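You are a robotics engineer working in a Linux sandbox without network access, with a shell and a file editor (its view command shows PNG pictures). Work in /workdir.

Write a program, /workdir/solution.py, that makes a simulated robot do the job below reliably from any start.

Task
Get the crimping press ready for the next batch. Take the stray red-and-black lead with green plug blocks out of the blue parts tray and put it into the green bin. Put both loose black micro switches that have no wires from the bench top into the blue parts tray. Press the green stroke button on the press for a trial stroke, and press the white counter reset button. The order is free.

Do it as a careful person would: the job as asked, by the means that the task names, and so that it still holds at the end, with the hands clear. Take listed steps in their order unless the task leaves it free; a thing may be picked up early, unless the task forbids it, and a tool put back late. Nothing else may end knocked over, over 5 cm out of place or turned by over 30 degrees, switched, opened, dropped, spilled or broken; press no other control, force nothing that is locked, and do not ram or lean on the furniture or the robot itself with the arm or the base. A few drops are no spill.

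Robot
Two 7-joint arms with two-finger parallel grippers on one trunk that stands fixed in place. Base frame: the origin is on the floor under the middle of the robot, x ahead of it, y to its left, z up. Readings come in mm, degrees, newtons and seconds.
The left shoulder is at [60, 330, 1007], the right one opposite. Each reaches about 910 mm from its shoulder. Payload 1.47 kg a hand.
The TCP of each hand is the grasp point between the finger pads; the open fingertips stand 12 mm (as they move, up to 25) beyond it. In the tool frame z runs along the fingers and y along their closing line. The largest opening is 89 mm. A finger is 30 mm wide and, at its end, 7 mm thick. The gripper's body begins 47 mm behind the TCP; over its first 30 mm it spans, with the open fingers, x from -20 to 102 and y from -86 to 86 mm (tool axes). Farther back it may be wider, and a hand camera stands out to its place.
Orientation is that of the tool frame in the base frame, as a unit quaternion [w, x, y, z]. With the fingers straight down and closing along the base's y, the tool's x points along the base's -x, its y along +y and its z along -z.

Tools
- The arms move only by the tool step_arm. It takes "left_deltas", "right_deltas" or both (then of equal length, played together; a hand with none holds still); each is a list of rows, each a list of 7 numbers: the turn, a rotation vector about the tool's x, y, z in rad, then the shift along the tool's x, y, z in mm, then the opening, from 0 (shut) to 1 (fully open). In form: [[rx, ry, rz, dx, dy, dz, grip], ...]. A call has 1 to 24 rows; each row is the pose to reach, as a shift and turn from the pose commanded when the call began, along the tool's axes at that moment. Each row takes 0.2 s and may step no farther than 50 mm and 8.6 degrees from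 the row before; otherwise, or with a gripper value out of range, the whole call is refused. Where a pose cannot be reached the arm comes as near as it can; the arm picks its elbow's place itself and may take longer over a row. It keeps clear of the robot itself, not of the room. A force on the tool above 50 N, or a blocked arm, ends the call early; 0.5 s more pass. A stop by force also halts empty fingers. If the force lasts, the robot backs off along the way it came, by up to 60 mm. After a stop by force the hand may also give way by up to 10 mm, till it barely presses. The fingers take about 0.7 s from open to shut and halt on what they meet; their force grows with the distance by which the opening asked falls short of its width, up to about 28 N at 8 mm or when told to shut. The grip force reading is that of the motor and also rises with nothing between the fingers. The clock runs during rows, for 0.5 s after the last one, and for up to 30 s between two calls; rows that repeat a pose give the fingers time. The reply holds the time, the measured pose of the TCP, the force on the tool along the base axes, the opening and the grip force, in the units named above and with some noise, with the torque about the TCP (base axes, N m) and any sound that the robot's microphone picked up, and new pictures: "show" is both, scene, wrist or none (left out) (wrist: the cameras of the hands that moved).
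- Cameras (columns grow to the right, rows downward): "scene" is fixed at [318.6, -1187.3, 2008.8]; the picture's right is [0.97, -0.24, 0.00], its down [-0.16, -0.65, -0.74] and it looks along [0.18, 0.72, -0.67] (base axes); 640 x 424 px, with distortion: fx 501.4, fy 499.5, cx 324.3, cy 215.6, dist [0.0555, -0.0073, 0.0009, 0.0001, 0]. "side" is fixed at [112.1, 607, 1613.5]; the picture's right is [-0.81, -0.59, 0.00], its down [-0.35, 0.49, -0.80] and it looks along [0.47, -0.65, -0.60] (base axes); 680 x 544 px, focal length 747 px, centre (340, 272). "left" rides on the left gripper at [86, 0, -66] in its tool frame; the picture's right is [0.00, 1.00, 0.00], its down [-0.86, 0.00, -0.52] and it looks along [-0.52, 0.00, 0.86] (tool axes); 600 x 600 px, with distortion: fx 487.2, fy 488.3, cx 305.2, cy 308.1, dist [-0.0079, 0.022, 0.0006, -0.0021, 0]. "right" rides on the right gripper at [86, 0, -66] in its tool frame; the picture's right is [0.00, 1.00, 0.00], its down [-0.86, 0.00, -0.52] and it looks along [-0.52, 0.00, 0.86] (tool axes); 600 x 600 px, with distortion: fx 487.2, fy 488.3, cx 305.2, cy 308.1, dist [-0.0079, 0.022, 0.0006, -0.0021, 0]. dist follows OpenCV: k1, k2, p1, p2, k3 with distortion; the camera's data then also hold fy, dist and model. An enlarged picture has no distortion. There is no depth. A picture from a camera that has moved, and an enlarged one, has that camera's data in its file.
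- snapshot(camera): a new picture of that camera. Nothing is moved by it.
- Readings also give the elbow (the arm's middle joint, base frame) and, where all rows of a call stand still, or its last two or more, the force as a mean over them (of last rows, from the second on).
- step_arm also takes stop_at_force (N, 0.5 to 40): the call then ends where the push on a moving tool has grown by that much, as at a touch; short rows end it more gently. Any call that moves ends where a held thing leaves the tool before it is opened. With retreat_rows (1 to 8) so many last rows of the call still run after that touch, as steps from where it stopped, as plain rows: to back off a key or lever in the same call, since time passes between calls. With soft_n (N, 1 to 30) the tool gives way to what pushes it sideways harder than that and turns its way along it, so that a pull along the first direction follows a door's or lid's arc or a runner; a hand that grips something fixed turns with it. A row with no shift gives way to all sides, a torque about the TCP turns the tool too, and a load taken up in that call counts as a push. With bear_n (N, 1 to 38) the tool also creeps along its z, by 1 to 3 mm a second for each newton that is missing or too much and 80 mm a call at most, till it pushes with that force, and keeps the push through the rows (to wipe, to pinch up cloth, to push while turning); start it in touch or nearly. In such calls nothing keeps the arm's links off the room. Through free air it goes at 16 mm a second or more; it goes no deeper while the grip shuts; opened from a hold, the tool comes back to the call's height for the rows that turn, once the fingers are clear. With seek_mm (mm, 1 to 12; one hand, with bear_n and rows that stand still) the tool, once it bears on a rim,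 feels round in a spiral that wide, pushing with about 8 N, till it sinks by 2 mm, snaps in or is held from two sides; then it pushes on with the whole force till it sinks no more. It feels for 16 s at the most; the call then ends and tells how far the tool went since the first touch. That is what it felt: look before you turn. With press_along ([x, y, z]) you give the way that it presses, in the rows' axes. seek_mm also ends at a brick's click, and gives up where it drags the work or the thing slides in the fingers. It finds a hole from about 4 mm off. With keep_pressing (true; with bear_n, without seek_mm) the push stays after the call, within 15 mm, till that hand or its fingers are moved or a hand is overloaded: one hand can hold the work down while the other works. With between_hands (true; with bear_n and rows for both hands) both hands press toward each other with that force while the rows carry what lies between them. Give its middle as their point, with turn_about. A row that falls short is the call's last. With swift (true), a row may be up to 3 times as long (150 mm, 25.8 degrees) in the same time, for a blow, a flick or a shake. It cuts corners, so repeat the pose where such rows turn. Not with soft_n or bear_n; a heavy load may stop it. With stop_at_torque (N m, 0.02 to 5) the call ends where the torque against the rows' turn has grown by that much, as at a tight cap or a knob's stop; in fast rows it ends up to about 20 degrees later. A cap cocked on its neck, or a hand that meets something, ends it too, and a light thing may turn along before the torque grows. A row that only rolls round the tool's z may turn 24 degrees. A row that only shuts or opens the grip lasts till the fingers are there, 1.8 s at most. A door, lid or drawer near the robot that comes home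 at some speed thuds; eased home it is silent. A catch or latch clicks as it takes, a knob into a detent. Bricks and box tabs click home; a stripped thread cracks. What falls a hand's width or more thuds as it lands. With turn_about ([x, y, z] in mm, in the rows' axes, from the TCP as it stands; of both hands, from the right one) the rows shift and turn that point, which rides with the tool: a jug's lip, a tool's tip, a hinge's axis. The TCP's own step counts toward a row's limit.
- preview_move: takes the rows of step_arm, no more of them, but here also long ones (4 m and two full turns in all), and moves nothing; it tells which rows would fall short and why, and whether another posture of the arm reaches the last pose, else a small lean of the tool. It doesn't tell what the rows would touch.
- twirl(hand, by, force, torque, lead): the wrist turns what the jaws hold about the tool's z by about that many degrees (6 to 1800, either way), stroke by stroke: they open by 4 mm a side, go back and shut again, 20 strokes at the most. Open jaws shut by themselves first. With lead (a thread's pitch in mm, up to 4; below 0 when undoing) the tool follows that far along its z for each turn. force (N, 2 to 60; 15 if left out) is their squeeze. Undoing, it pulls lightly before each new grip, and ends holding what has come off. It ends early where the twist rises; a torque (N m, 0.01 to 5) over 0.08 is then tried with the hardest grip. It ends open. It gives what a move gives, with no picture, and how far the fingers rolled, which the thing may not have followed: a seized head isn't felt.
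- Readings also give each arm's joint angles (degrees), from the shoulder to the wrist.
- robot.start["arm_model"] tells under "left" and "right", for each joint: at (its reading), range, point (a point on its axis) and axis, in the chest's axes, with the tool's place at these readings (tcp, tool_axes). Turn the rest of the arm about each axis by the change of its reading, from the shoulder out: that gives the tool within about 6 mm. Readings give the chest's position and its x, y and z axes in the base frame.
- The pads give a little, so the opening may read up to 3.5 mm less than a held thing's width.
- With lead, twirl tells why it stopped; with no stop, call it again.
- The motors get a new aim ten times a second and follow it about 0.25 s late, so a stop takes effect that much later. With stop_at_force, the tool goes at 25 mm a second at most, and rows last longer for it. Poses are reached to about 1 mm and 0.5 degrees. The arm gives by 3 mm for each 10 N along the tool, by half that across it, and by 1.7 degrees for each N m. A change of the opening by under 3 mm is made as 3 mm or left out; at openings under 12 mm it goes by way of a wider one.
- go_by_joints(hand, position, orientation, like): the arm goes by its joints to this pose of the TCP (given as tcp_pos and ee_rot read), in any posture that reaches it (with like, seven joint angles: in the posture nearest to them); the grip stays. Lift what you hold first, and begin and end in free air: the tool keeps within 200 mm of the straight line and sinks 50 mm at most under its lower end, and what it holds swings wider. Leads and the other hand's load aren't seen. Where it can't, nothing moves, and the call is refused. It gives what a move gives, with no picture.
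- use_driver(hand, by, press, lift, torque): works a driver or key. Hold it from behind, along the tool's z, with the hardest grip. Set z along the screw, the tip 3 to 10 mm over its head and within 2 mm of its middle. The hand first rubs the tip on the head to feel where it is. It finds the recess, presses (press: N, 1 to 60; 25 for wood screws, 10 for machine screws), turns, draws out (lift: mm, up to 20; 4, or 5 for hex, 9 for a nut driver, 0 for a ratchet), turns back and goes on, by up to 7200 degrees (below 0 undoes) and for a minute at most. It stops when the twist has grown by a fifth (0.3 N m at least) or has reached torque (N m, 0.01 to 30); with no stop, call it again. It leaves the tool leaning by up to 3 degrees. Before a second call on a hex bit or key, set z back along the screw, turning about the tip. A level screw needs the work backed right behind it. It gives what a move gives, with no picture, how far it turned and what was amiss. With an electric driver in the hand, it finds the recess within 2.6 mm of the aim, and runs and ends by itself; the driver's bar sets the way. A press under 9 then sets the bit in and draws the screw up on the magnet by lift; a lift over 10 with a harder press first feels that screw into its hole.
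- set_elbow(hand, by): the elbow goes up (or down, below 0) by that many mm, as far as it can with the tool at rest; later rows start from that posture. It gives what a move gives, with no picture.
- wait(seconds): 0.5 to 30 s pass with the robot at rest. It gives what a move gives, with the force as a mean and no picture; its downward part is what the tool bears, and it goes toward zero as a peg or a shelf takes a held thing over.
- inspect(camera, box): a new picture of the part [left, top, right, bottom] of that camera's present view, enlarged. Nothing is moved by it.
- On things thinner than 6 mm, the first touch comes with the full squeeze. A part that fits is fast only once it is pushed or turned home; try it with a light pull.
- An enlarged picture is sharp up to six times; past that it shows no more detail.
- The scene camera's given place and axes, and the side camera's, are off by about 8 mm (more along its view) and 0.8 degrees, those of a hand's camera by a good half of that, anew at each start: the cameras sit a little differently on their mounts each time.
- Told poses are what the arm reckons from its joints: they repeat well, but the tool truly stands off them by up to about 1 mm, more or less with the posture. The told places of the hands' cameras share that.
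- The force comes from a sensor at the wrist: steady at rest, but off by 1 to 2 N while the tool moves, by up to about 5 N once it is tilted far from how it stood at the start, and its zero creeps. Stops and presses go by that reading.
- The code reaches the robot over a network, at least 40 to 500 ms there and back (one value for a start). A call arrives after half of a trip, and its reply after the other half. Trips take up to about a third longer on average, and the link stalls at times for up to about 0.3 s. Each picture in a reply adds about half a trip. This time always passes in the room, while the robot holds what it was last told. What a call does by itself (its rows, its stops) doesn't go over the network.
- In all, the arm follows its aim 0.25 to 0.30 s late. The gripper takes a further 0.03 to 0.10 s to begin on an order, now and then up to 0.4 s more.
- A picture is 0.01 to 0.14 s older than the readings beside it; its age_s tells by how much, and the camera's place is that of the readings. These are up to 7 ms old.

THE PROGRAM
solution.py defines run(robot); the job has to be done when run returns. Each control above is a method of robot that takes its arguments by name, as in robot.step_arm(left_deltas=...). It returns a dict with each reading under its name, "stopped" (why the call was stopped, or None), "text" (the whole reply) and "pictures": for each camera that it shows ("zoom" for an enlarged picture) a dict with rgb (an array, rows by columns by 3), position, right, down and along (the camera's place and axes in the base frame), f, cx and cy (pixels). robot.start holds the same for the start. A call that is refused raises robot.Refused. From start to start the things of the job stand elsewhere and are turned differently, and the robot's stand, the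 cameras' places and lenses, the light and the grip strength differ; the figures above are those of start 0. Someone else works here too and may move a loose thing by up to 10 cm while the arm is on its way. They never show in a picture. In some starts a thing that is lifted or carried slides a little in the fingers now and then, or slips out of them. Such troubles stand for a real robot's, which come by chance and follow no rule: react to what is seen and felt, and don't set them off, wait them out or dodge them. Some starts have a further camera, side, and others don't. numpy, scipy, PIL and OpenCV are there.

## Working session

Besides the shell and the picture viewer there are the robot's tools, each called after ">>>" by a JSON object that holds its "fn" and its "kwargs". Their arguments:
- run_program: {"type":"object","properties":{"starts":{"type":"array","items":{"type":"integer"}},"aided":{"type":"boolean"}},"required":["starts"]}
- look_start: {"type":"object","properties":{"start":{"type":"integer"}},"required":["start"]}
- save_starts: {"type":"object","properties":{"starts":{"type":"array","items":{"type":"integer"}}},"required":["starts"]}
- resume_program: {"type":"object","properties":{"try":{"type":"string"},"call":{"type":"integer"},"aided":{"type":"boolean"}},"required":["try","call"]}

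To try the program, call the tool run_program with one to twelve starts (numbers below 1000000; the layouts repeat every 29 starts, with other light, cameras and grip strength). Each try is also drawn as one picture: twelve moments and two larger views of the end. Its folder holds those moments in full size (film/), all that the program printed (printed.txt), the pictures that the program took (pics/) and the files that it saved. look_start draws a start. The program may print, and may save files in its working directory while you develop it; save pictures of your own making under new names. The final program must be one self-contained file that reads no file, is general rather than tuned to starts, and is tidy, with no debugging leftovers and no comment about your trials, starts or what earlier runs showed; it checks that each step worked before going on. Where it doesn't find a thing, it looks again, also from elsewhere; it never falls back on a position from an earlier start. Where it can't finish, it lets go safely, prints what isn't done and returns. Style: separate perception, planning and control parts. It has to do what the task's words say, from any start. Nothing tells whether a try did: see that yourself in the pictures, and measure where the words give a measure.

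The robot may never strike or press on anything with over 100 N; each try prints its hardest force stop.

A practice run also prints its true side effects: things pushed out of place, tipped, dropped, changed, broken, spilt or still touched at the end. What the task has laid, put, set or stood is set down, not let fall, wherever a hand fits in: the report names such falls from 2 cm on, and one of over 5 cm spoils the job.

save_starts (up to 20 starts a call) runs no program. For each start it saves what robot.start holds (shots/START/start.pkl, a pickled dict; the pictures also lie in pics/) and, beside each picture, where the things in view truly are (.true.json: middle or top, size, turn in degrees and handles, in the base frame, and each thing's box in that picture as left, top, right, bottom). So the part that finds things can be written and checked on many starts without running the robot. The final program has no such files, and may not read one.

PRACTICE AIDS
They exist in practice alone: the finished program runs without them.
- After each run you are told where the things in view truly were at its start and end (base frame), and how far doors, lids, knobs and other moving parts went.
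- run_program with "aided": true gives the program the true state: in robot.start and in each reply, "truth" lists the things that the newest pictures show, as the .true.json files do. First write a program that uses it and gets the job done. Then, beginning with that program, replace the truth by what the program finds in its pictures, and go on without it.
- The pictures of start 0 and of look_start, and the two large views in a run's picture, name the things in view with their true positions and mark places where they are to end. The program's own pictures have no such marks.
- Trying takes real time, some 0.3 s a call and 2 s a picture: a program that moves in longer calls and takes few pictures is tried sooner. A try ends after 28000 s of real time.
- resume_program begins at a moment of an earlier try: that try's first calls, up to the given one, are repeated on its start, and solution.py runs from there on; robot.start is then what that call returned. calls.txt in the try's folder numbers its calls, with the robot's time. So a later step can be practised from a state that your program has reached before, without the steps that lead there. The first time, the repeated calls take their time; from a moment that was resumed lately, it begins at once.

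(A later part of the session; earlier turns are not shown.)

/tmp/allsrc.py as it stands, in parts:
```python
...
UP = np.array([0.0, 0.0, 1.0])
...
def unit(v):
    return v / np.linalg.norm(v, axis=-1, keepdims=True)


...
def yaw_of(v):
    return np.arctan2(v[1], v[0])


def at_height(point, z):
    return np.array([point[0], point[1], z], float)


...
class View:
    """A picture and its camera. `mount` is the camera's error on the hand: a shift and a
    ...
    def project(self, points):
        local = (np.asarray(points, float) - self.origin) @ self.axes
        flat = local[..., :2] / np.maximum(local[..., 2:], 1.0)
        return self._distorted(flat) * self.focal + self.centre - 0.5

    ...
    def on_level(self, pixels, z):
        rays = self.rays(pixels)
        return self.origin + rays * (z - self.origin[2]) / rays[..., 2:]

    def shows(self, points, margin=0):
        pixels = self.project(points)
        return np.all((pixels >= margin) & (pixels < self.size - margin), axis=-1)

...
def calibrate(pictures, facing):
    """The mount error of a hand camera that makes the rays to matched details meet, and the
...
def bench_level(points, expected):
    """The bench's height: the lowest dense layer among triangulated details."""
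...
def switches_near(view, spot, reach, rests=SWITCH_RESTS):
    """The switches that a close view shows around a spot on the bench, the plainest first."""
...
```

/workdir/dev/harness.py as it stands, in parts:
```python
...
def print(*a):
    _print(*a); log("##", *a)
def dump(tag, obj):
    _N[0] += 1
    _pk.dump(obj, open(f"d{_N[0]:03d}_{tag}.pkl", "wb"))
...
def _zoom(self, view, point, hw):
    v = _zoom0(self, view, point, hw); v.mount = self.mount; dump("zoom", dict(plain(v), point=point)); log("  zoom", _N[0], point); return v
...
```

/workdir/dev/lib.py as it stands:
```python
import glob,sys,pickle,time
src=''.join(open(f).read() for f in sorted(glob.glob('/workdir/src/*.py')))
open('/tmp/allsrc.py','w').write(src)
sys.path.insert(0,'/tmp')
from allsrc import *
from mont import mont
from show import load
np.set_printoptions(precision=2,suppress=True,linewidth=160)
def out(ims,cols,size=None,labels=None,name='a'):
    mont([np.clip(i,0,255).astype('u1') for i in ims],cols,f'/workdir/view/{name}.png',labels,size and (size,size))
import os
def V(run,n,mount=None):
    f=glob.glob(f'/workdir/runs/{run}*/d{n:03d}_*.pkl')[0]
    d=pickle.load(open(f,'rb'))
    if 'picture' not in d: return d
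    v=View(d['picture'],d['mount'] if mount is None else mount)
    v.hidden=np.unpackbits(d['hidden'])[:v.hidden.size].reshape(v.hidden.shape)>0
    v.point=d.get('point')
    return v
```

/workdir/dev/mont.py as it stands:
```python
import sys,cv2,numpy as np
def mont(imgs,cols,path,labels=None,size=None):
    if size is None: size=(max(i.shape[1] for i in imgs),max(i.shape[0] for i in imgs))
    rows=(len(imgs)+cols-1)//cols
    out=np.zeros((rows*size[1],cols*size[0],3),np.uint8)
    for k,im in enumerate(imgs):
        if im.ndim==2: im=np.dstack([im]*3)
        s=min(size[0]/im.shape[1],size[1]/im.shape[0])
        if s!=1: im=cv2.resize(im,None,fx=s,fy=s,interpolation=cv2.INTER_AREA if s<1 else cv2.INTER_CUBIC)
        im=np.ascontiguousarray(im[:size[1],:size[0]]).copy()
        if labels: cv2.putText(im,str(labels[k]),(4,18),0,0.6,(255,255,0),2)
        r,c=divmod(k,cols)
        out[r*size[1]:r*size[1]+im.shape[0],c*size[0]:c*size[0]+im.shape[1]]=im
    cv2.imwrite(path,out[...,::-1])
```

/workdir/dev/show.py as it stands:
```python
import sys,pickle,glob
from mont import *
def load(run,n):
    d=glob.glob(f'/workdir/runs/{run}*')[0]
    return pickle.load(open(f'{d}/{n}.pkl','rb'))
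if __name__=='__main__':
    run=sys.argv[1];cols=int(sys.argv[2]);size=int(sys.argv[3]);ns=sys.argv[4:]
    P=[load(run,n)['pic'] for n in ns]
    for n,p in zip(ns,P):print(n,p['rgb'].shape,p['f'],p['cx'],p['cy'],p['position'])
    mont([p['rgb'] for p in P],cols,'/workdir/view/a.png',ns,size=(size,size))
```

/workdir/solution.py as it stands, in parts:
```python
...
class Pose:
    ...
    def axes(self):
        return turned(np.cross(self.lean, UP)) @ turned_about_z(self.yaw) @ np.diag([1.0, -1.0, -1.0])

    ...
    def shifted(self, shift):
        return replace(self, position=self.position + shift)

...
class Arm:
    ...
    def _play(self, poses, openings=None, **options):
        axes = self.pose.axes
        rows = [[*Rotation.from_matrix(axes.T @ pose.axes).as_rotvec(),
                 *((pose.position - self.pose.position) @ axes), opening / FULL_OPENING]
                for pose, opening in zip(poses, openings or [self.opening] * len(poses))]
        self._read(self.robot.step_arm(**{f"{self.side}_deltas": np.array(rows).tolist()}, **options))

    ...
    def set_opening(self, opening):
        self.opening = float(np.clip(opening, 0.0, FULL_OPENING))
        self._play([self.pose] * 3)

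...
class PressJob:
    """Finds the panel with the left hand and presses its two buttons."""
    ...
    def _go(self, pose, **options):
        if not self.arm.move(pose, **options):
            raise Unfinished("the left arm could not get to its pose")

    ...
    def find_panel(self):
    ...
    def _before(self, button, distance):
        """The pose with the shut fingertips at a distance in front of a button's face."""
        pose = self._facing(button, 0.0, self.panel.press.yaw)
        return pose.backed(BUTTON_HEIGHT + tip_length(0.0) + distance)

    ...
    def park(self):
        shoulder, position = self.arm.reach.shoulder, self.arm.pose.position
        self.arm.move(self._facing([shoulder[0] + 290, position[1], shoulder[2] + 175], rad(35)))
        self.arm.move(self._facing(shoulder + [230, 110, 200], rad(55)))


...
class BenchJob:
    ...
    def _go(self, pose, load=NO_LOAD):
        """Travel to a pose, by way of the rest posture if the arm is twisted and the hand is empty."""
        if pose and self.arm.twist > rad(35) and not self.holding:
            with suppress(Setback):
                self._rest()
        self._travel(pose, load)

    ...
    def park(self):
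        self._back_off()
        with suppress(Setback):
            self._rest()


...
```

View /workdir/runs/015_start153/film.png

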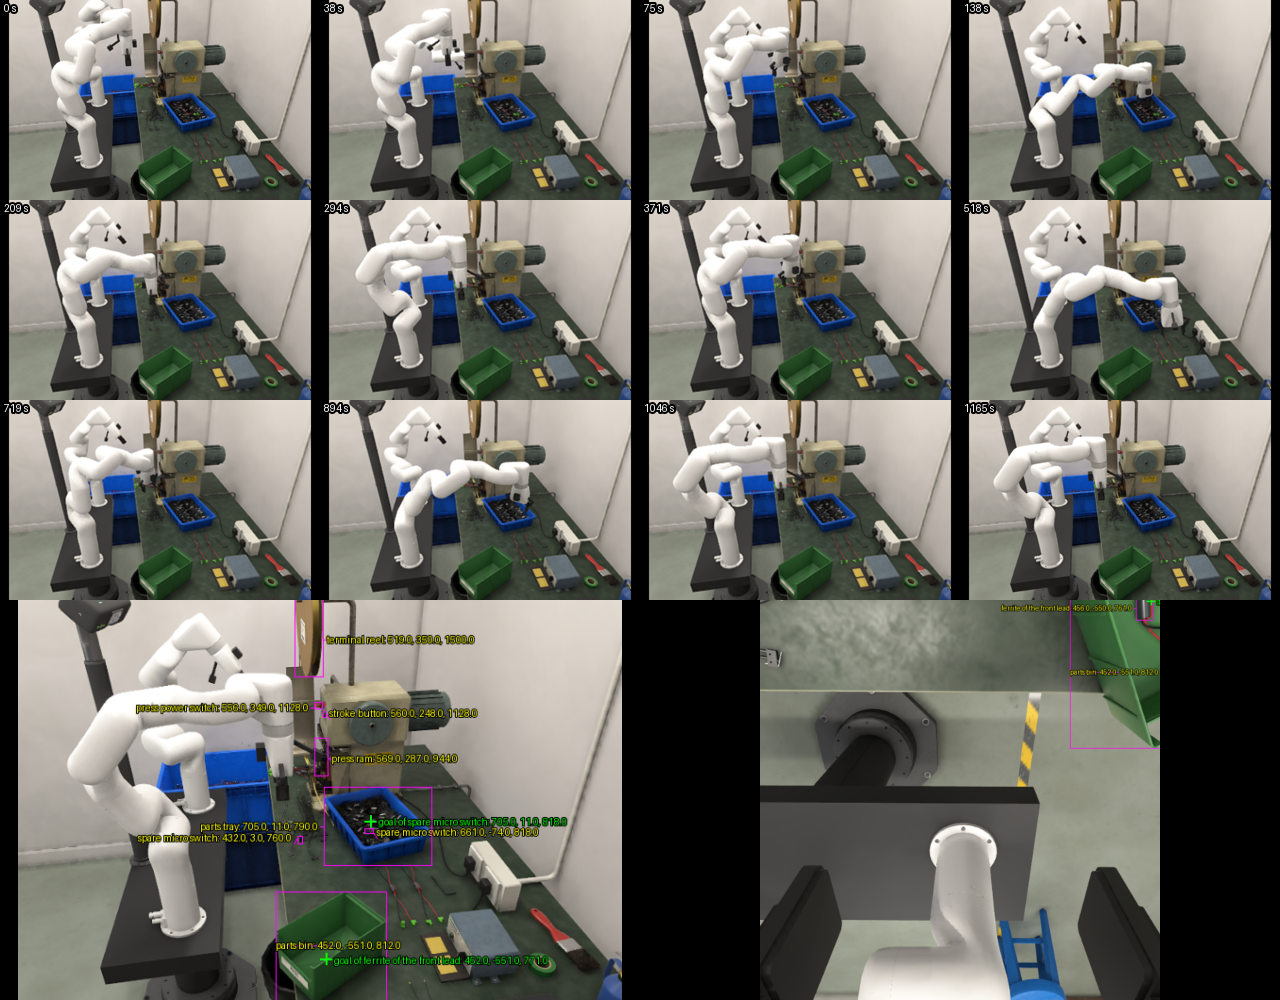

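```bash
cd /workdir && grep -rl "on the way" runs 2>/dev/null | head -3; grep -h "counter_changed\|counter_is_zero" runs/0{08,12,13}*/log.txt | awk '{print $2,$4}' | sort | uniq -c; sed -n 10,42p runs/012_start119/log.txt | cut -c1-190; ls runs/015_start153/pics | sed -n 30,140p | grep png | tr '\n' ' '; cat runs/015_start153/pics/058_right.json
```

```text
runs/011_start15/solution.py
runs/007_start1/solution.py
runs/008_start8/solution.py
     27 counter_changed True
     27 counter_is_zero True
> calibrate 2.1s [[ 1.4  1.8  4.5 -0.  -0.   0. ]; (949, 3)]2
> locate_panel 0.2s [ 611.4  249.5 1131. ] 0.7
  l t15 n3 [ 365.   275.3 1240. ] y-170 l44 m0.4 [  59  -62  -13  130  -44   80 -124] F [-0.3 -0.5 -0.3] w0.0 e [ -52  538 1189]  
  l t18 n8 [ 502.4  248.8 1135.5] y-179 l90 m0.9 [  56  -52  -37  158 -139   46  -63] F [-0.6 -0.4 -0.4] w0.0 e [ -26  517 1222]  
  look 6
  l t19 n1 [ 537.   247.5 1132. ] y-179 l90 m1.5 [  62  -45  -43  152 -144   47  -59] F [-0.9 -0.5 -0.5] w0.0 e [   7  505 1242]  
  l t21 n3 [ 569.7  249.2 1130.9] y-180 l90 m0.8 [  66  -39  -49  146 -149   45  -54] F [-0.7 -0.3 -0.4] w0.0 e [  32  489 1257]  
  l t25 n23 [ 582.2  249.4 1130.4] y-180 l90 m9.9 [  68  -37  -51  144 -149   45  -53] F [-1.2 -0.3 -0.6] w0.0 e [  43  484 1261] click STOP
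  l t26 n3 [ 583.   249.3 1130.4] y-180 l90 m0.2 [  69  -37  -51  144 -150   45  -53] F [-1.9 -1.2 -0.5] w0.0 e [  44  483 1262]  
  l t27 n3 [ 584.1  249.6 1130.6] y-179 l90 m0.4 [  69  -36  -52  143 -150   45  -52] F [-2.5 -0.9 -0.6] w0.0 e [  45  483 1262] click 
  l t29 n3 [ 584.9  249.5 1130.7] y-180 l90 m0.3 [  69  -36  -52  143 -150   45  -52] F [-3.1 -0.7 -0.5] w0.0 e [  45  482 1263]  
  l t30 n3 [ 585.2  249.4 1130.7] y-179 l90 m0.7 [  69  -36  -52  143 -150   45  -52] F [-6.5  0.7 -0.2] w0.0 e [  46  481 1263]  
  l t32 n4 [ 538.3  248.  1130.9] y-180 l90 m1.3 [  62  -45  -43  152 -145   47  -58] F [-0.5 -0.4 -0.6] w0.0 e [   7  505 1242]  
  l t33 n1 [ 502.   248.2 1136. ] y-179 l90 m0.7 [  56  -51  -36  158 -139   47  -62] F [-0.5 -0.2 -0.5] w0.0 e [ -27  515 1223]  
  look 7
> counter_changed 0.0s True
  l t34 n2 [ 537.1  299.6 1131.2] y-179 l90 m0.9 [  57  -50  -48  152 -152   40  -60] F [-0.5 -0.7 -0.2] w0.0 e [ -19  522 1220]  
  l t36 n3 [ 569.6  299.3 1132.1] y-179 l90 m0.6 [  63  -45  -54  146 -154   40  -57] F [-0.5  0.  -0.9] w0.0 e [  13  516 1235]  
  l t40 n22 [ 581.3  300.4 1131.9] y-179 l90 m10.2 [  65  -43  -56  144 -155   40  -56] F [-2.   0.1 -0.2] w0.0 e [  24  511 1240]  STOP
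  l t41 n3 [ 582.2  300.  1131.6] y-179 l90 m0.5 [  65  -43  -56  144 -155   40  -55] F [-2.7  0.7 -0.3] w0.0 e [  25  511 1241]  
  l t42 n3 [ 582.8  300.  1131.9] y-179 l90 m0.5 [  66  -43  -56  144 -155   40  -55] F [-3.3 -0.5 -0.2] w0.0 e [  25  511 1241]  
  l t44 n3 [ 583.8  300.2 1131.9] y-179 l90 m0.2 [  66  -43  -56  144 -155   40  -55] F [-4.4 -0.1 -0.4] w0.0 e [  26  510 1241] click 
  l t45 n3 [ 584.6  300.1 1132. ] y-179 l90 m0.2 [  66  -43  -56  144 -155   40  -55] F [-5.2  0.  -0.1] w0.0 e [  27  510 1242]  
  l t46 n3 [ 585.1  300.1 1132. ] y-179 l90 m0.5 [  66  -43  -56  143 -156   40  -55] F [-5.8  0.   0.1] w0.0 e [  28  510 1242]  
  l t48 n3 [ 585.1  300.1 1132. ] y-179 l90 m1.0 [  66  -43  -56  143 -156   40  -55] F [-7.2  0.3  0.3] w0.0 e [  28  510 1242]  
  l t49 n3 [ 585.3  300.3 1131.9] y-179 l90 m0.8 [  66  -43  -56  143 -156   40  -55] F [-9.6  0.3  0.5] w0.0 e [  28  510 1242]  
  l t51 n4 [ 539.9  299.4 1132. ] y-179 l90 m3.5 [  56  -49  -48  151 -152   40  -58] F [-0.6 -0.6 -0.5] w0.0 e [ -17  518 1225]  
  l t52 n2 [ 501.8  247.4 1135.1] y-179 l90 m1.2 [  56  -51  -36  158 -140   47  -62] F [-0.5 -0.7 -0.2] w0.0 e [ -27  515 1223]  
  look 8
> counter_is_zero 0.0s True
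  l t55 n6 [ 350.3  247.6 1182.6] y-180 l55 m0.8 [  53  -73   -8  151  -50   66 -126] F [-0.6  0.  -0.9] w0.0 e [ -94  545 1143]  
  l t56 n5 [ 290.   439.9 1207.8] y180 l35 m0.9 [  50  -82  -18  129  -42   99 -156] F [0.3 0.  0.1] w0.0 e [-109  558 1096]  
  r t58 n3 [ 339.6 -194.9 1238.1] y180 l0 m0.0 [  74  -28  -29   92  -14  112 -137] F [ 0.6 -0.3 -0.3] w88.8 e [  58 -429 1288]  
063_right.png 065_right.png 068_right.png 073_right.png 076_right.png 080_right.png 084_right.png 096_right.png 111_right.png 116_right.png 117_zoom.png 118_zoom.png 122_right.png 123_zoom.png 126_right.png 139_right.png 151_right.png 152_zoom.png 155_right.png 156_zoom.png 157_zoom.png 158_zoom.png 159_zoom.png 164_right.png 165_zoom.png 168_right.png 169_zoom.png 170_zoom.png 175_right.png 176_zoom.png 178_right.png 179_zoom.png 181_right.png 182_zoom.png 183_zoom.png 186_right.png 187_zoom.png 188_zoom.png 189_zoom.png 191_right.png 192_zoom.png 194_right.png 195_zoom.png 199_right.png 200_zoom.png 203_right.png 217_right.png 220_right.png 222_right.png 224_right.png 226_right.png 231_right.png 233_right.png 237_right.png 238_zoom.png 239_zoom.png {"position": [333.6, 69.0, 1205.7], "right": [0.7669, 0.6416, -0.0058], "down": [0.5968, -0.71, 0.3739], "along": [0.2359, -0.2902, -0.9275], "f": 487.2, "cx": 305.2, "cy": 308.1, "fy": 488.3, "dist": [-0.0079, 0.022, 0.0006, -0.0021, 0], "model": "radial", "age_s": 0.015}
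```

```bash
cd /workdir && cat dev/x6.py; cat dev/build.sh; cat > dev/x7.py <<'E'

# ---- experiment: when and for how long does the ram move? ----
def _ram(reply):
    t = reply.get("truth", [])
    if isinstance(t, dict): t = [x for v in t.values() for x in (v if isinstance(v, list) else [v])]
    return [{k: v for k, v in x.items() if k not in ("box", "size")} for x in t if "ram" in str(x.get("name", x))][:1]
def run(robot):
    job = PressJob(robot); job.find_panel(); arm = job.arm
    arm.set_opening(0.0)
    for kind in ("quick", "stepwise"):
        job._go(job._before(job.panel.stroke, 45.0))
        job._go(job._before(job.panel.stroke, 6.0), stride=15.0, tolerance=1.5)
        inward = arm.pose.axes[:, 2]
        if kind == "quick":
            job._go(job._before(job.panel.stroke, 1.0), stride=15.0, tolerance=0.5)
            arm._play([arm.pose.shifted(7 * inward)], show="scene")
            print(kind, arm.reply["time"], arm.heard, arm.force, _ram(arm.reply))
            for _ in range(6):
                r = robot.snapshot(camera="scene"); print("  ", r.get("time"), _ram(r))
        else:
            for _ in range(13):
                arm._play([arm.pose.shifted(inward)], show="scene")
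                print(kind, arm.reply["time"], arm.heard, arm.force, str(_ram(arm.reply))[:200])
                if arm.force[0] < -9: break
        job._go(job._before(job.panel.stroke, 45.0), stride=15.0)
        for _ in range(2):
            r = robot.snapshot(camera="scene"); print("  released", r.get("time"), _ram(r))
    job.park()
E
dev/build.sh dev x7.py; tail -3 solution.py
```

```text
# practice only: the lead alone
def run(robot):
    press = PressJob(robot); press.find_panel(); press.park()
    bench = BenchJob(robot, press.panel.press)
    try: bench.move_lead()
    except Unfinished as e: print("Not done", e)
    bench.park()
#!/bin/bash
# build.sh            -> clean solution;  build.sh dev [extra.py] -> with logging harness
cd /workdir
cat src/*.py > solution.py
if [ "$1" = dev ]; then cat dev/harness.py >> solution.py; [ -n "$2" ] && cat dev/$2 >> solution.py; fi
python3 -c "import solution" && wc -l solution.py
1868 solution.py
        for _ in range(2):
            r = robot.snapshot(camera="scene"); print("  released", r.get("time"), _ram(r))
    job.park()
```

>>> {"fn": "run_program", "kwargs": {"starts": [166], "aided": true}}

```text
start 166: the program ran to its end; ended at 49 s after 45 calls; force stops 0; side effects: none; picture: runs/016_start166/film.png
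truly, at the start (base frame, mm): ferrite of the front lead middle [719.0, -21.0, 822.0], turned -73.0 degrees; parts bin middle [536.0, -588.0, 812.0], turned -126.0 degrees; spare micro switch middle [675.0, -262.0, 753.0], turned 100.0 degrees; parts tray middle [755.0, 11.0, 790.0], turned -78.0 degrees; spare micro switch middle [425.0, -76.0, 753.0], turned -15.0 degrees; stroke button middle [610.0, 248.0, 1128.0], slid to -0.0 (shut 0.0, open 4.0); counter reset button middle [610.0, 298.0, 1128.0], slid to -0.0 (shut 0.0, open 4.0); terminal reel middle [569.0, 350.0, 1500.0], turned to 0.0 degrees (shut -190.0, open 360.0); press power switch middle [606.0, 349.0, 1128.0], turned to 90.0 degrees (shut 0.0, open 90.0)
truly, at the end (base frame, mm): ferrite of the front lead middle [719.0, -21.0, 822.0], turned -73.0 degrees; parts bin middle [536.0, -588.0, 812.0], turned -126.0 degrees; spare micro switch middle [675.0, -262.0, 753.0], turned 100.0 degrees; parts tray middle [755.0, 11.0, 790.0], turned -78.0 degrees; spare micro switch middle [425.0, -76.0, 753.0], turned -15.0 degrees; stroke button middle [610.0, 248.0, 1128.0], slid to -0.0 (shut 0.0, open 4.0); counter reset button middle [610.0, 298.0, 1128.0], slid to -0.0 (shut 0.0, open 4.0); press power switch middle [606.0, 349.0, 1128.0], turned to 90.0 degrees (shut 0.0, open 90.0); terminal reel middle [569.0, 350.0, 1500.0], turned to 0.0 degrees (shut -190.0, open 360.0); press ram middle [619.0, 287.0, 944.0], slid to 0.0 (shut 0.0, open 30.0)
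truly, parts that move: stroke button slides from 0 (shut) to 4 (open) mm: -0 at the start, -0 to 4 on the way, -0 at the end; counter reset button slides from 0 (shut) to 4 (open) mm: -0 at the start, -0 to -0 on the way, -0 at the end; terminal reel turns from -190 (shut) to 360 (open) degrees: 0 at the start, 0 to 0 on the way, 0 at the end; press power switch turns from 0 (shut) to 90 (open) degrees: 90 at the start, 90 to 90 on the way, 90 at the end; press ram slides from 0 (shut) to 30 (open) mm: 0 at the start, 0 to 23.9 on the way, 0 at the end; sixteenth switch lever turns from 0 (shut) to 16 (open) degrees: -0 at the start, -0 to -0 on the way, -0 at the end; spent carrier strip turns from -25 (shut) to 40 (open) degrees: -23.7 at the start, -23.7 to -23.7 on the way, -23.7 at the end
': 'press ram', 'centre': [619.0, 287.0, 944.0], 'moves': 'slides', 'axis': [0.0, 0.0, -1.0], 'now': 0.0, 'shut_open': [0.0, 30.0]}]
stepwise 31.5  [-0.3  0.2  0.2] [{'name': 'press ram', 'centre': [619.0, 287.0, 944.0], 'moves': 'slides', 'axis': [0.0, 0.0, -1.0], 'now': 0.0, 'shut_open': [0.0, 30.0]}]
stepwise 32.6  [0.  0.2 0.4] [{'name': 'press ram', 'centre': [619.0, 287.0, 944.0], 'moves': 'slides', 'axis': [0.0, 0.0, -1.0], 'now': 0.0, 'shut_open': [0.0, 30.0]}]
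stepwise 33.6  [0.  0.  0.3] [{'name': 'press ram', 'centre': [619.0, 287.0, 944.0], 'moves': 'slides', 'axis': [0.0, 0.0, -1.0], 'now': 0.0, 'shut_open': [0.0, 30.0]}]
stepwise 34.6  [0.  0.3 0.6] [{'name': 'press ram', 'centre': [619.0, 287.0, 944.0], 'moves': 'slides', 'axis': [0.0, 0.0, -1.0], 'now': 0.0, 'shut_open': [0.0, 30.0]}]
stepwise 35.7  [0.2 0.1 0.4] [{'name': 'press ram', 'centre': [619.0, 287.0, 944.0], 'moves': 'slides', 'axis': [0.0, 0.0, -1.0], 'now': 0.0, 'shut_open': [0.0, 30.0]}]
stepwise 36.7  [0.2 0.2 0.3] [{'name': 'press ram', 'centre': [619.0, 287.0, 944.0], 'moves': 'slides', 'axis': [0.0, 0.0, -1.0], 'now': 0.0, 'shut_open': [0.0, 30.0]}]
stepwise 37.8  [-0.7 -0.4  0.5] [{'name': 'press ram', 'centre': [619.0, 287.0, 944.0], 'moves': 'slides', 'axis': [0.0, 0.0, -1.0], 'now': 0.0, 'shut_open': [0.0, 30.0]}]
stepwise 38.8  [-1.6  1.1  0.4] [{'name': 'press ram', 'centre': [619.0, 287.0, 920.0], 'moves': 'slides', 'axis': [0.0, 0.0, -1.0], 'now': 23.9, 'shut_open': [0.0, 30.0]}]
stepwise 39.9  [-1.7  1.   0.5] [{'name': 'press ram', 'centre': [619.0, 287.0, 944.0], 'moves': 'slides', 'axis': [0.0, 0.0, -1.0], 'now': 0.0, 'shut_open': [0.0, 30.0]}]
stepwise 40.9 click [-2.2 -0.5  0.6] [{'name': 'press ram', 'centre': [619.0, 287.0, 944.0], 'moves': 'slides', 'axis': [0.0, 0.0, -1.0], 'now': 0.0, 'shut_open': [0.0, 30.0]}]
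stepwise 41.9  [-2.5 -1.   0.5] [{'name': 'press ram', 'centre': [619.0, 287.0, 944.0], 'moves': 'slides', 'axis': [0.0, 0.0, -1.0], 'now': 0.0, 'shut_open': [0.0, 30.0]}]
stepwise 43.0  [-6.4  0.1  0.7] [{'name': 'press ram', 'centre': [619.0, 287.0, 944.0], 'moves': 'slides', 'axis': [0.0, 0.0, -1.0], 'now': 0.0, 'shut_open': [0.0, 30.0]}]
  released None [{'name': 'press ram', 'centre': [619.0, 287.0, 944.0], 'moves': 'slides', 'axis': [0.0, 0.0, -1.0], 'now': 0.0, 'shut_open': [0.0, 30.0]}]
  released None [{'name': 'press ram', 'centre': [619.0, 287.0, 944.0], 'moves': 'slides', 'axis': [0.0, 0.0, -1.0], 'now': 0.0, 'shut_open': [0.0, 30.0]}]
```

```bash
cd /workdir; cut -c1-60,150-200 runs/016_start166/printed.txt | head -9; dev/build.sh; cd dev; cat > /tmp/v.py <<'E'
import sys,json; sys.path.insert(0,'/workdir/dev')
from lib import *
from PIL import Image
d='/workdir/runs/015_start153/pics/'
def P(f):
    j=json.load(open(f[:-4]+'.json')); j['rgb']=np.array(Image.open(f).convert('RGB')); return j
T=np.array([432,3,760.]); ims=[];lab=[]
for f in sorted(glob.glob(d+'*_zoom.png')):
    v=View(P(f))
    if v.shows(T,60):
        px=v.project(T); r=int(v.focal[0]*32/np.linalg.norm(v.origin-T))
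        c=cv2.getRectSubPix(v.rgb,(2*r,2*r),tuple(px.astype(float)))
        ims.append(c); lab.append(os.path.basename(f)[:3]+' '+str(np.round(unit(v.origin-T),2)))
print(len(ims),lab)
out(ims[:20],5,340,lab[:20])
E
python3 /tmp/v.py
```

```text
quick 23.2 click [-5.6  0.6  0.6] [{'name': 'press ram', 'cehut_open': [0.0, 30.0]}]
   None [{'name': 'press ram', 'centre': [619.0, 287.0, 944.
   None [{'name': 'press ram', 'centre': [619.0, 287.0, 944.
   None [{'name': 'press ram', 'centre': [619.0, 287.0, 944.
   None [{'name': 'press ram', 'centre': [619.0, 287.0, 944.
   None [{'name': 'press ram', 'centre': [619.0, 287.0, 944.
   None [{'name': 'press ram', 'centre': [619.0, 287.0, 944.
  released None [{'name': 'press ram', 'centre': [619.0, 2870.0]}]
  released None [{'name': 'press ram', 'centre': [619.0, 2870.0]}]
1781 solution.py
30 ['156 [-0.32  0.37  0.87]', '159 [-0.32  0.37  0.87]', '183 [-0.4   0.49  0.77]', '192 [-0.24  0.24  0.94]', '241 [ 0.13 -0.48  0.87]', '248 [0.17 0.05 0.98]', '270 [ 0.23 -0.3   0.93]', '277 [ 0.27 -0.36  0.9 ]', '280 [ 0.27 -0.36  0.9 ]', '328 [ 0.44 -0.13  0.89]', '338 [0.15 0.33 0.93]', '348 [0.22 0.08 0.97]', '349 [0.22 0.08 0.97]', '390 [-0.32  0.37  0.87]', '403 [-0.23  0.31  0.92]', '415 [-0.15  0.29  0.95]', '416 [-0.15  0.29  0.95]', '463 [ 0.13 -0.48  0.87]', '473 [ 0.26 -0.32  0.91]', '478 [-0.2   0.33  0.92]', '482 [-0.2   0.33  0.92]', '483 [-0.2   0.33  0.92]', '491 [ 0.25 -0.21  0.94]', '540 [ 0.44 -0.12  0.89]', '547 [0.33 0.27 0.9 ]', '562 [ 0.04 -0.11  0.99]', '563 [ 0.04 -0.11  0.99]', '607 [-0.32  0.37  0.87]', '619 [-0.29  0.4   0.87]', '622 [-0.29  0.4   0.87]']
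```

View /workdir/view/a.png

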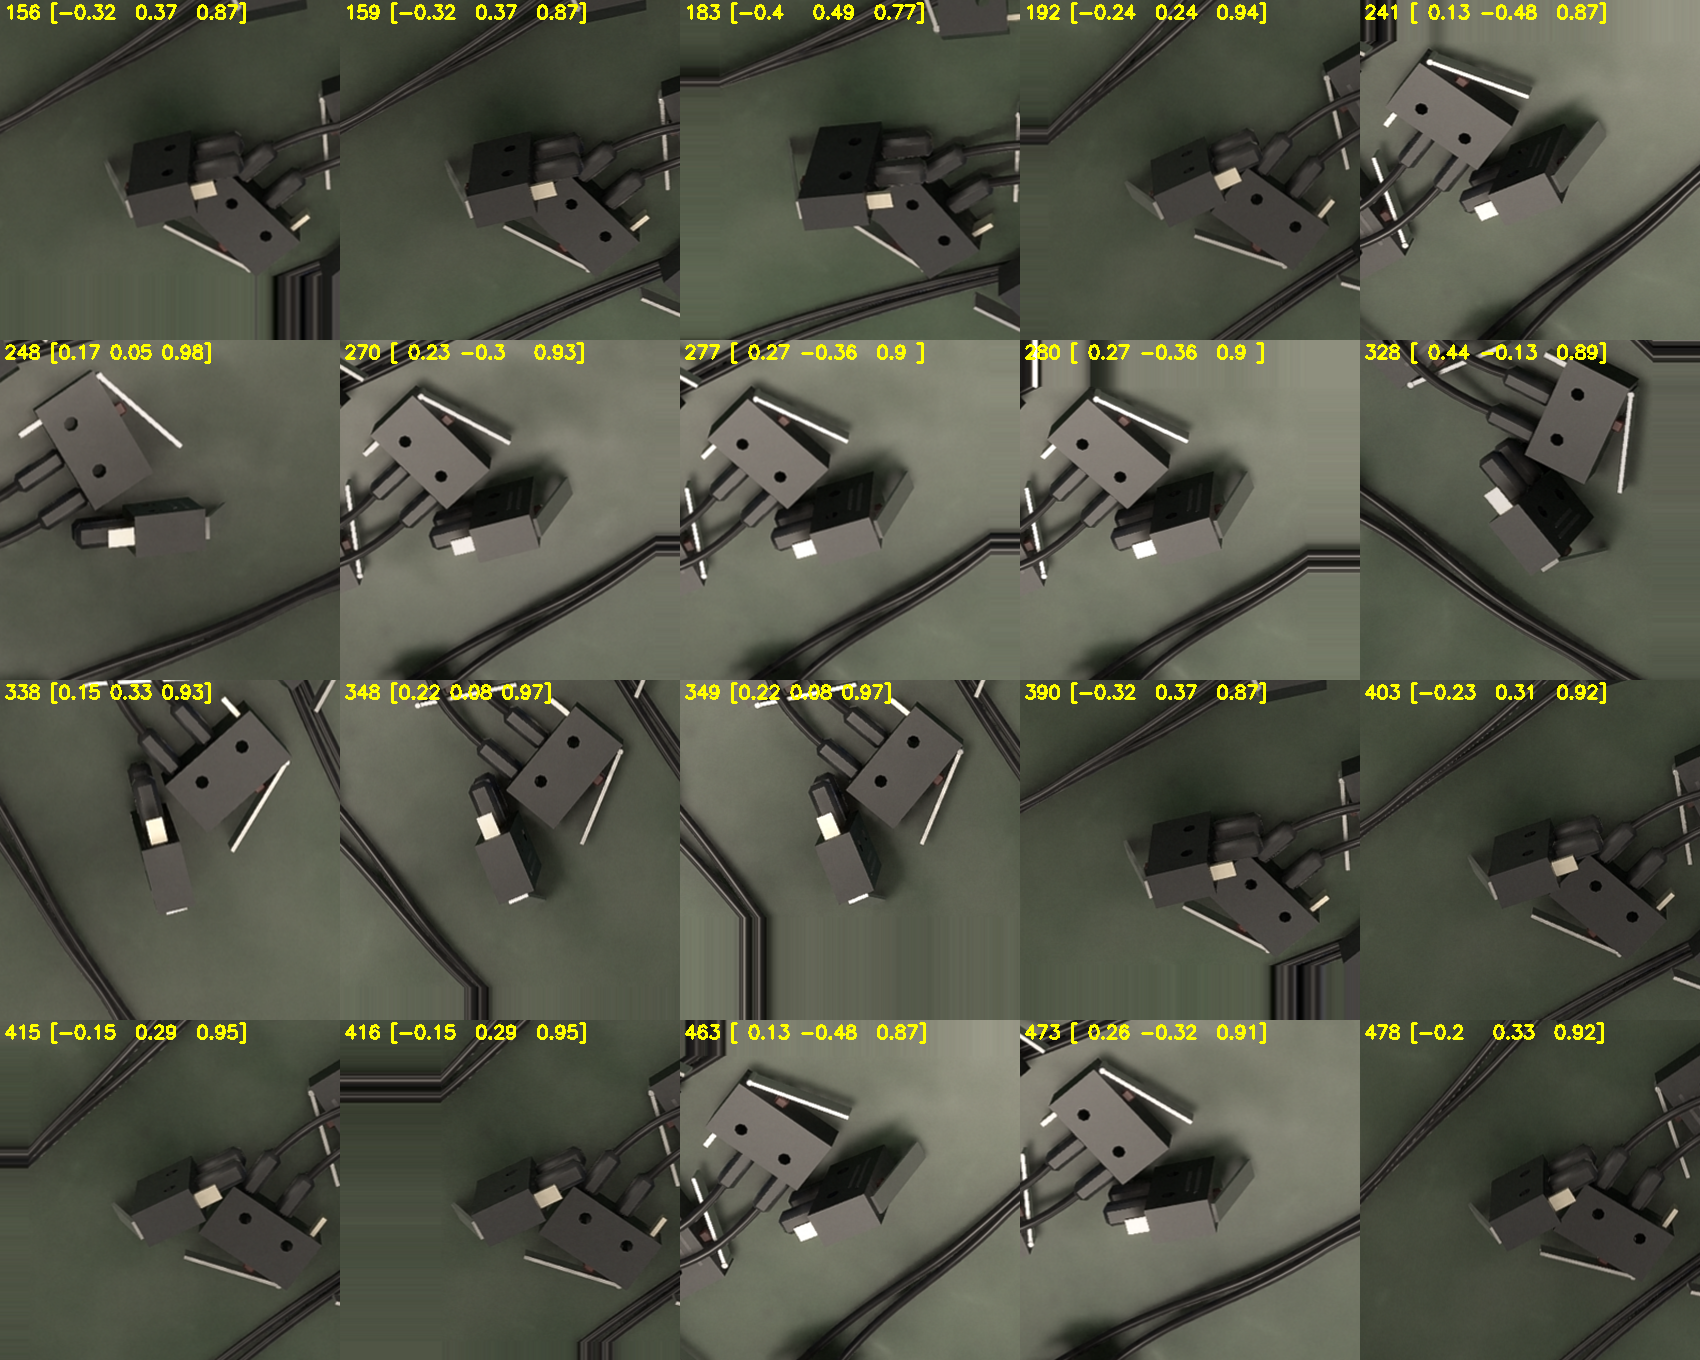

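```bash
cd /workdir/dev; cat > t_153.py <<'E'
import sys,json
from lib import *
from PIL import Image
from multiprocessing import Pool
d='/workdir/runs/015_start153/pics/'
def P(f):
    j=json.load(open(f[:-4]+'.json')); j['rgb']=np.array(Image.open(f).convert('RGB')); return j
T=np.array([432,3,760.])
if not os.path.exists('/tmp/m153.pkl'):
    pics=[P(d+f'{n:03d}_right.png') for n in (58,60,63,65,68,73,76)]
    m,pts=calibrate(pics,-UP); pickle.dump((m,bench_level(pts,750)),open('/tmp/m153.pkl','wb'))
mount,level=pickle.load(open('/tmp/m153.pkl','rb'))
def job(f):
    v=View(P(f),mount)
    if not v.shows(T,60): return None
    c=v.on_level(v.centre,level) if 0 else v.on_level(v.size/2,level)
    r=switches_near(v,at_height(T,level),20)
    return os.path.basename(f)[:3]+f' centre {c[:2].round()} '+' | '.join(f"{s.centre.round()} y{np.degrees(yaw_of(s.axes[:,0])):.0f} up{s.axes[2].round()+0} s{s.likeness:.2f} w{s.wiring:.2f}" for s in r[:3])
if __name__=='__main__':
    print(mount,level)
    for r in Pool(2).imap(job,sorted(glob.glob(d+'*_zoom.png'))):
        if r: print(r)
E
python3 t_153.py; python3 - <<'E'
import json,glob,os
for f in sorted(glob.glob('/workdir/runs/015_start153/pics/*_right.json')):
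    j=json.load(open(f))
    if j['position'][2]<1000: print(os.path.basename(f),j['position'],j['along'])
E
```

```text
[ 1.62 -0.1   0.9   0.01 -0.   -0.01] 743.7072147274336
156 centre [411.  44.] [451.   5. 747.] y-90 up[ 0.  0. -1.] s0.54 w0.83 | [432.   3. 754.] y-118 up[ 0. -1.  0.] s0.54 w0.69
159 centre [442.   9.] [451.   5. 747.] y-90 up[ 0.  0. -1.] s0.58 w0.81 | [432.   3. 754.] y-118 up[ 0. -1.  0.] s0.53 w0.71
183 centre [453.  32.] [450.   5. 747.] y-90 up[ 0.  0. -1.] s0.56 w0.80 | [432.   2. 754.] y-116 up[ 0. -1.  0.] s0.55 w0.80
192 centre [471.   7.] [452.   5. 747.] y-90 up[ 0.  0. -1.] s0.56 w0.80 | [432.   3. 754.] y-118 up[ 0. -1.  0.] s0.50 w0.66
241 centre [414.  44.] [450.   4. 747.] y-90 up[ 0.  0. -1.] s0.77 w0.90 | [432.   2. 754.] y-118 up[ 0. -1.  0.] s0.54 w0.16
248 centre [444.   5.] [451.   5. 747.] y-90 up[ 0.  0. -1.] s0.72 w0.91 | [432.   3. 754.] y-120 up[ 0. -1.  0.] s0.60 w0.57
270 centre [452.  30.] [451.   5. 747.] y-90 up[ 0.  0. -1.] s0.78 w0.92 | [433.   3. 754.] y-116 up[ 0. -1.  0.] s0.52 w0.04
277 centre [472.  10.] [451.   5. 747.] y-90 up[ 0.  0. -1.] s0.81 w0.92 | [432.   3. 754.] y-116 up[ 0. -1.  0.] s0.52 w0.02
280 centre [430.  61.] [451.   5. 747.] y-90 up[ 0.  0. -1.] s0.80 w0.93 | [432.   3. 754.] y-116 up[ 0. -1.  0.] s0.54 w0.02
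328 centre [414.  42.] [451.   4. 747.] y-90 up[ 0.  0. -1.] s0.75 w0.93 | [432.   2. 754.] y-118 up[ 0. -1.  0.] s0.58 w0.01
338 centre [446.   6.] [452.   6. 747.] y-90 up[ 0.  0. -1.] s0.71 w0.81 | [433.   4. 754.] y-118 up[ 0. -1.  0.] s0.56 w0.62
348 centre [454.  33.] [452.   6. 747.] y-90 up[ 0.  0. -1.] s0.74 w0.90 | [434.   4. 754.] y-118 up[ 0. -1.  0.] s0.52 w0.38
390 centre [413.  44.] [451.   5. 747.] y-90 up[ 0.  0. -1.] s0.57 w0.83 | [432.   3. 754.] y-118 up[ 0. -1.  0.] s0.53 w0.72
403 centre [444.   8.] [451.   5. 747.] y-90 up[ 0.  0. -1.] s0.56 w0.79 | [432.   2. 754.] y-118 up[ 0. -1.  0.] s0.49 w0.58
415 centre [453.  32.] [452.   5. 747.] y-90 up[ 0.  0. -1.] s0.59 w0.73 | [432.   3. 754.] y-118 up[ 0. -1.  0.] s0.48 w0.49
416 centre [453.  57.] [452.   5. 747.] y-90 up[ 0.  0. -1.] s0.58 w0.74 | [432.   3. 754.] y-118 up[ 0. -1.  0.] s0.49 w0.51
463 centre [414.  43.] [450.   4. 747.] y-90 up[ 0.  0. -1.] s0.77 w0.91 | [432.   2. 754.] y-118 up[ 0. -1.  0.] s0.56 w0.18
473 centre [445.   5.] [452.   6. 747.] y-90 up[ 0.  0. -1.] s0.83 w0.93 | [433.   4. 754.] y-116 up[ 0. -1.  0.] s0.52 w0.02
478 centre [433.   4.] [451.   5. 747.] y-90 up[ 0.  0. -1.] s0.58 w0.78 | [432.   3. 754.] y-118 up[ 0. -1.  0.] s0.50 w0.58
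482 centre [472.   9.] [451.   5. 747.] y-90 up[ 0.  0. -1.] s0.59 w0.78 | [432.   3. 754.] y-118 up[ 0. -1.  0.] s0.49 w0.48
483 centre [453.  34.] [451.   5. 747.] y-90 up[ 0.  0. -1.] s0.58 w0.71 | [432.   3. 754.] y-118 up[ 0. -1.  0.] s0.49 w0.48
491 centre [429.  58.] [451.   5. 747.] y-90 up[ 0.  0. -1.] s0.78 w0.91 | [432.   3. 754.] y-116 up[ 0. -1.  0.] s0.47 w0.04
540 centre [413.  44.] [451.   4. 747.] y-90 up[ 0.  0. -1.] s0.72 w0.93 | [432.   2. 754.] y-118 up[ 0. -1.  0.] s0.56 w0.03
547 centre [445.   7.] [451.   4. 747.] y-90 up[ 0.  0. -1.] s0.69 w0.86 | [432.   2. 754.] y-118 up[ 0. -1.  0.] s0.54 w0.49
562 centre [454.  33.] [435.   5. 754.] y-118 up[ 0. -1.  0.] s0.61 w0.63 | [454.   7. 747.] y-90 up[ 0.  0. -1.] s0.73 w0.91
607 centre [414.  44.] [451.   5. 747.] y-90 up[ 0.  0. -1.] s0.56 w0.84 | [432.   3. 754.] y-118 up[ 0. -1.  0.] s0.53 w0.71
619 centre [446.   6.] [452.   5. 747.] y-90 up[ 0.  0. -1.] s0.59 w0.83 | [433.   3. 754.] y-118 up[ 0. -1.  0.] s0.52 w0.59
622 centre [453.  30.] [452.   5. 747.] y-90 up[ 0.  0. -1.] s0.59 w0.80 | [433.   3. 754.] y-118 up[ 0. -1.  0.] s0.52 w0.57
084_right.json [649.7, 65.8, 959.2] [0.144, -0.5014, -0.8532]
126_right.json [503.6, -141.9, 894.4] [-0.4654, 0.2266, -0.8556]
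139_right.json [738.2, -111.4, 942.1] [-0.4636, 0.2276, -0.8563]
203_right.json [693.9, -397.0, 895.9] [-0.0581, 0.5139, -0.8558]
507_right.json [723.6, -382.4, 894.8] [-0.2216, 0.4678, -0.8556]
```

```bash
cd /workdir/dev; ls ../runs/015_start153/pics | grep png | awk -F_ '$1>=490 && $1<=508' | tr '\n' ' '; cat > /tmp/v.py <<'E'
import sys; sys.path.insert(0,'/workdir/dev')
from t_153 import *
ims=[];lab=[]
names=['195_zoom','200_zoom','203_right']+[os.path.basename(f)[:-4] for f in sorted(glob.glob(d+'*_zoom.png')) if 495<=int(os.path.basename(f)[:3])<=507][-2:]+['507_right']
for n in names:
    v=View(P(d+n+'.png'),mount); im=v.rgb.copy()
    if 'zoom' in n:
        c=v.on_level(v.size/2,level)
        for s in switches_near(v,c,20):
            print(n,c.round(),f"{s.centre.round()} y{np.degrees(yaw_of(s.axes[:,0])):.0f} up{s.axes[2].round()+0} s{s.likeness:.2f} w{s.wiring:.2f}")
            if s.is_loose:
                for face in np.split(s.points,len(s.points)//4): cv2.polylines(im,[v.project(face).astype('i4')],True,(255,255,0),1)
    ims.append(im); lab.append(n)
out(ims,3,600,lab)
E
python3 /tmp/v.py
```

```text
490_zoom.png 491_zoom.png 493_right.png 494_zoom.png 495_zoom.png 497_right.png 498_zoom.png 502_right.png 503_zoom.png 507_right.png 195_zoom [ 686. -328.  744.] [ 683. -314.  754.] y-84 up[ 0. -1.  0.] s0.47 w0.32
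200_zoom [ 684. -314.  744.] [ 684. -310.  754.] y96 up[0. 1. 0.] s0.49 w0.16
498_zoom [ 687. -296.  744.] [ 686. -305.  754.] y90 up[ 0. -1.  0.] s0.46 w0.41
503_zoom [ 686. -304.  744.] [ 686. -305.  754.] y100 up[0. 1. 0.] s0.46 w0.40
```

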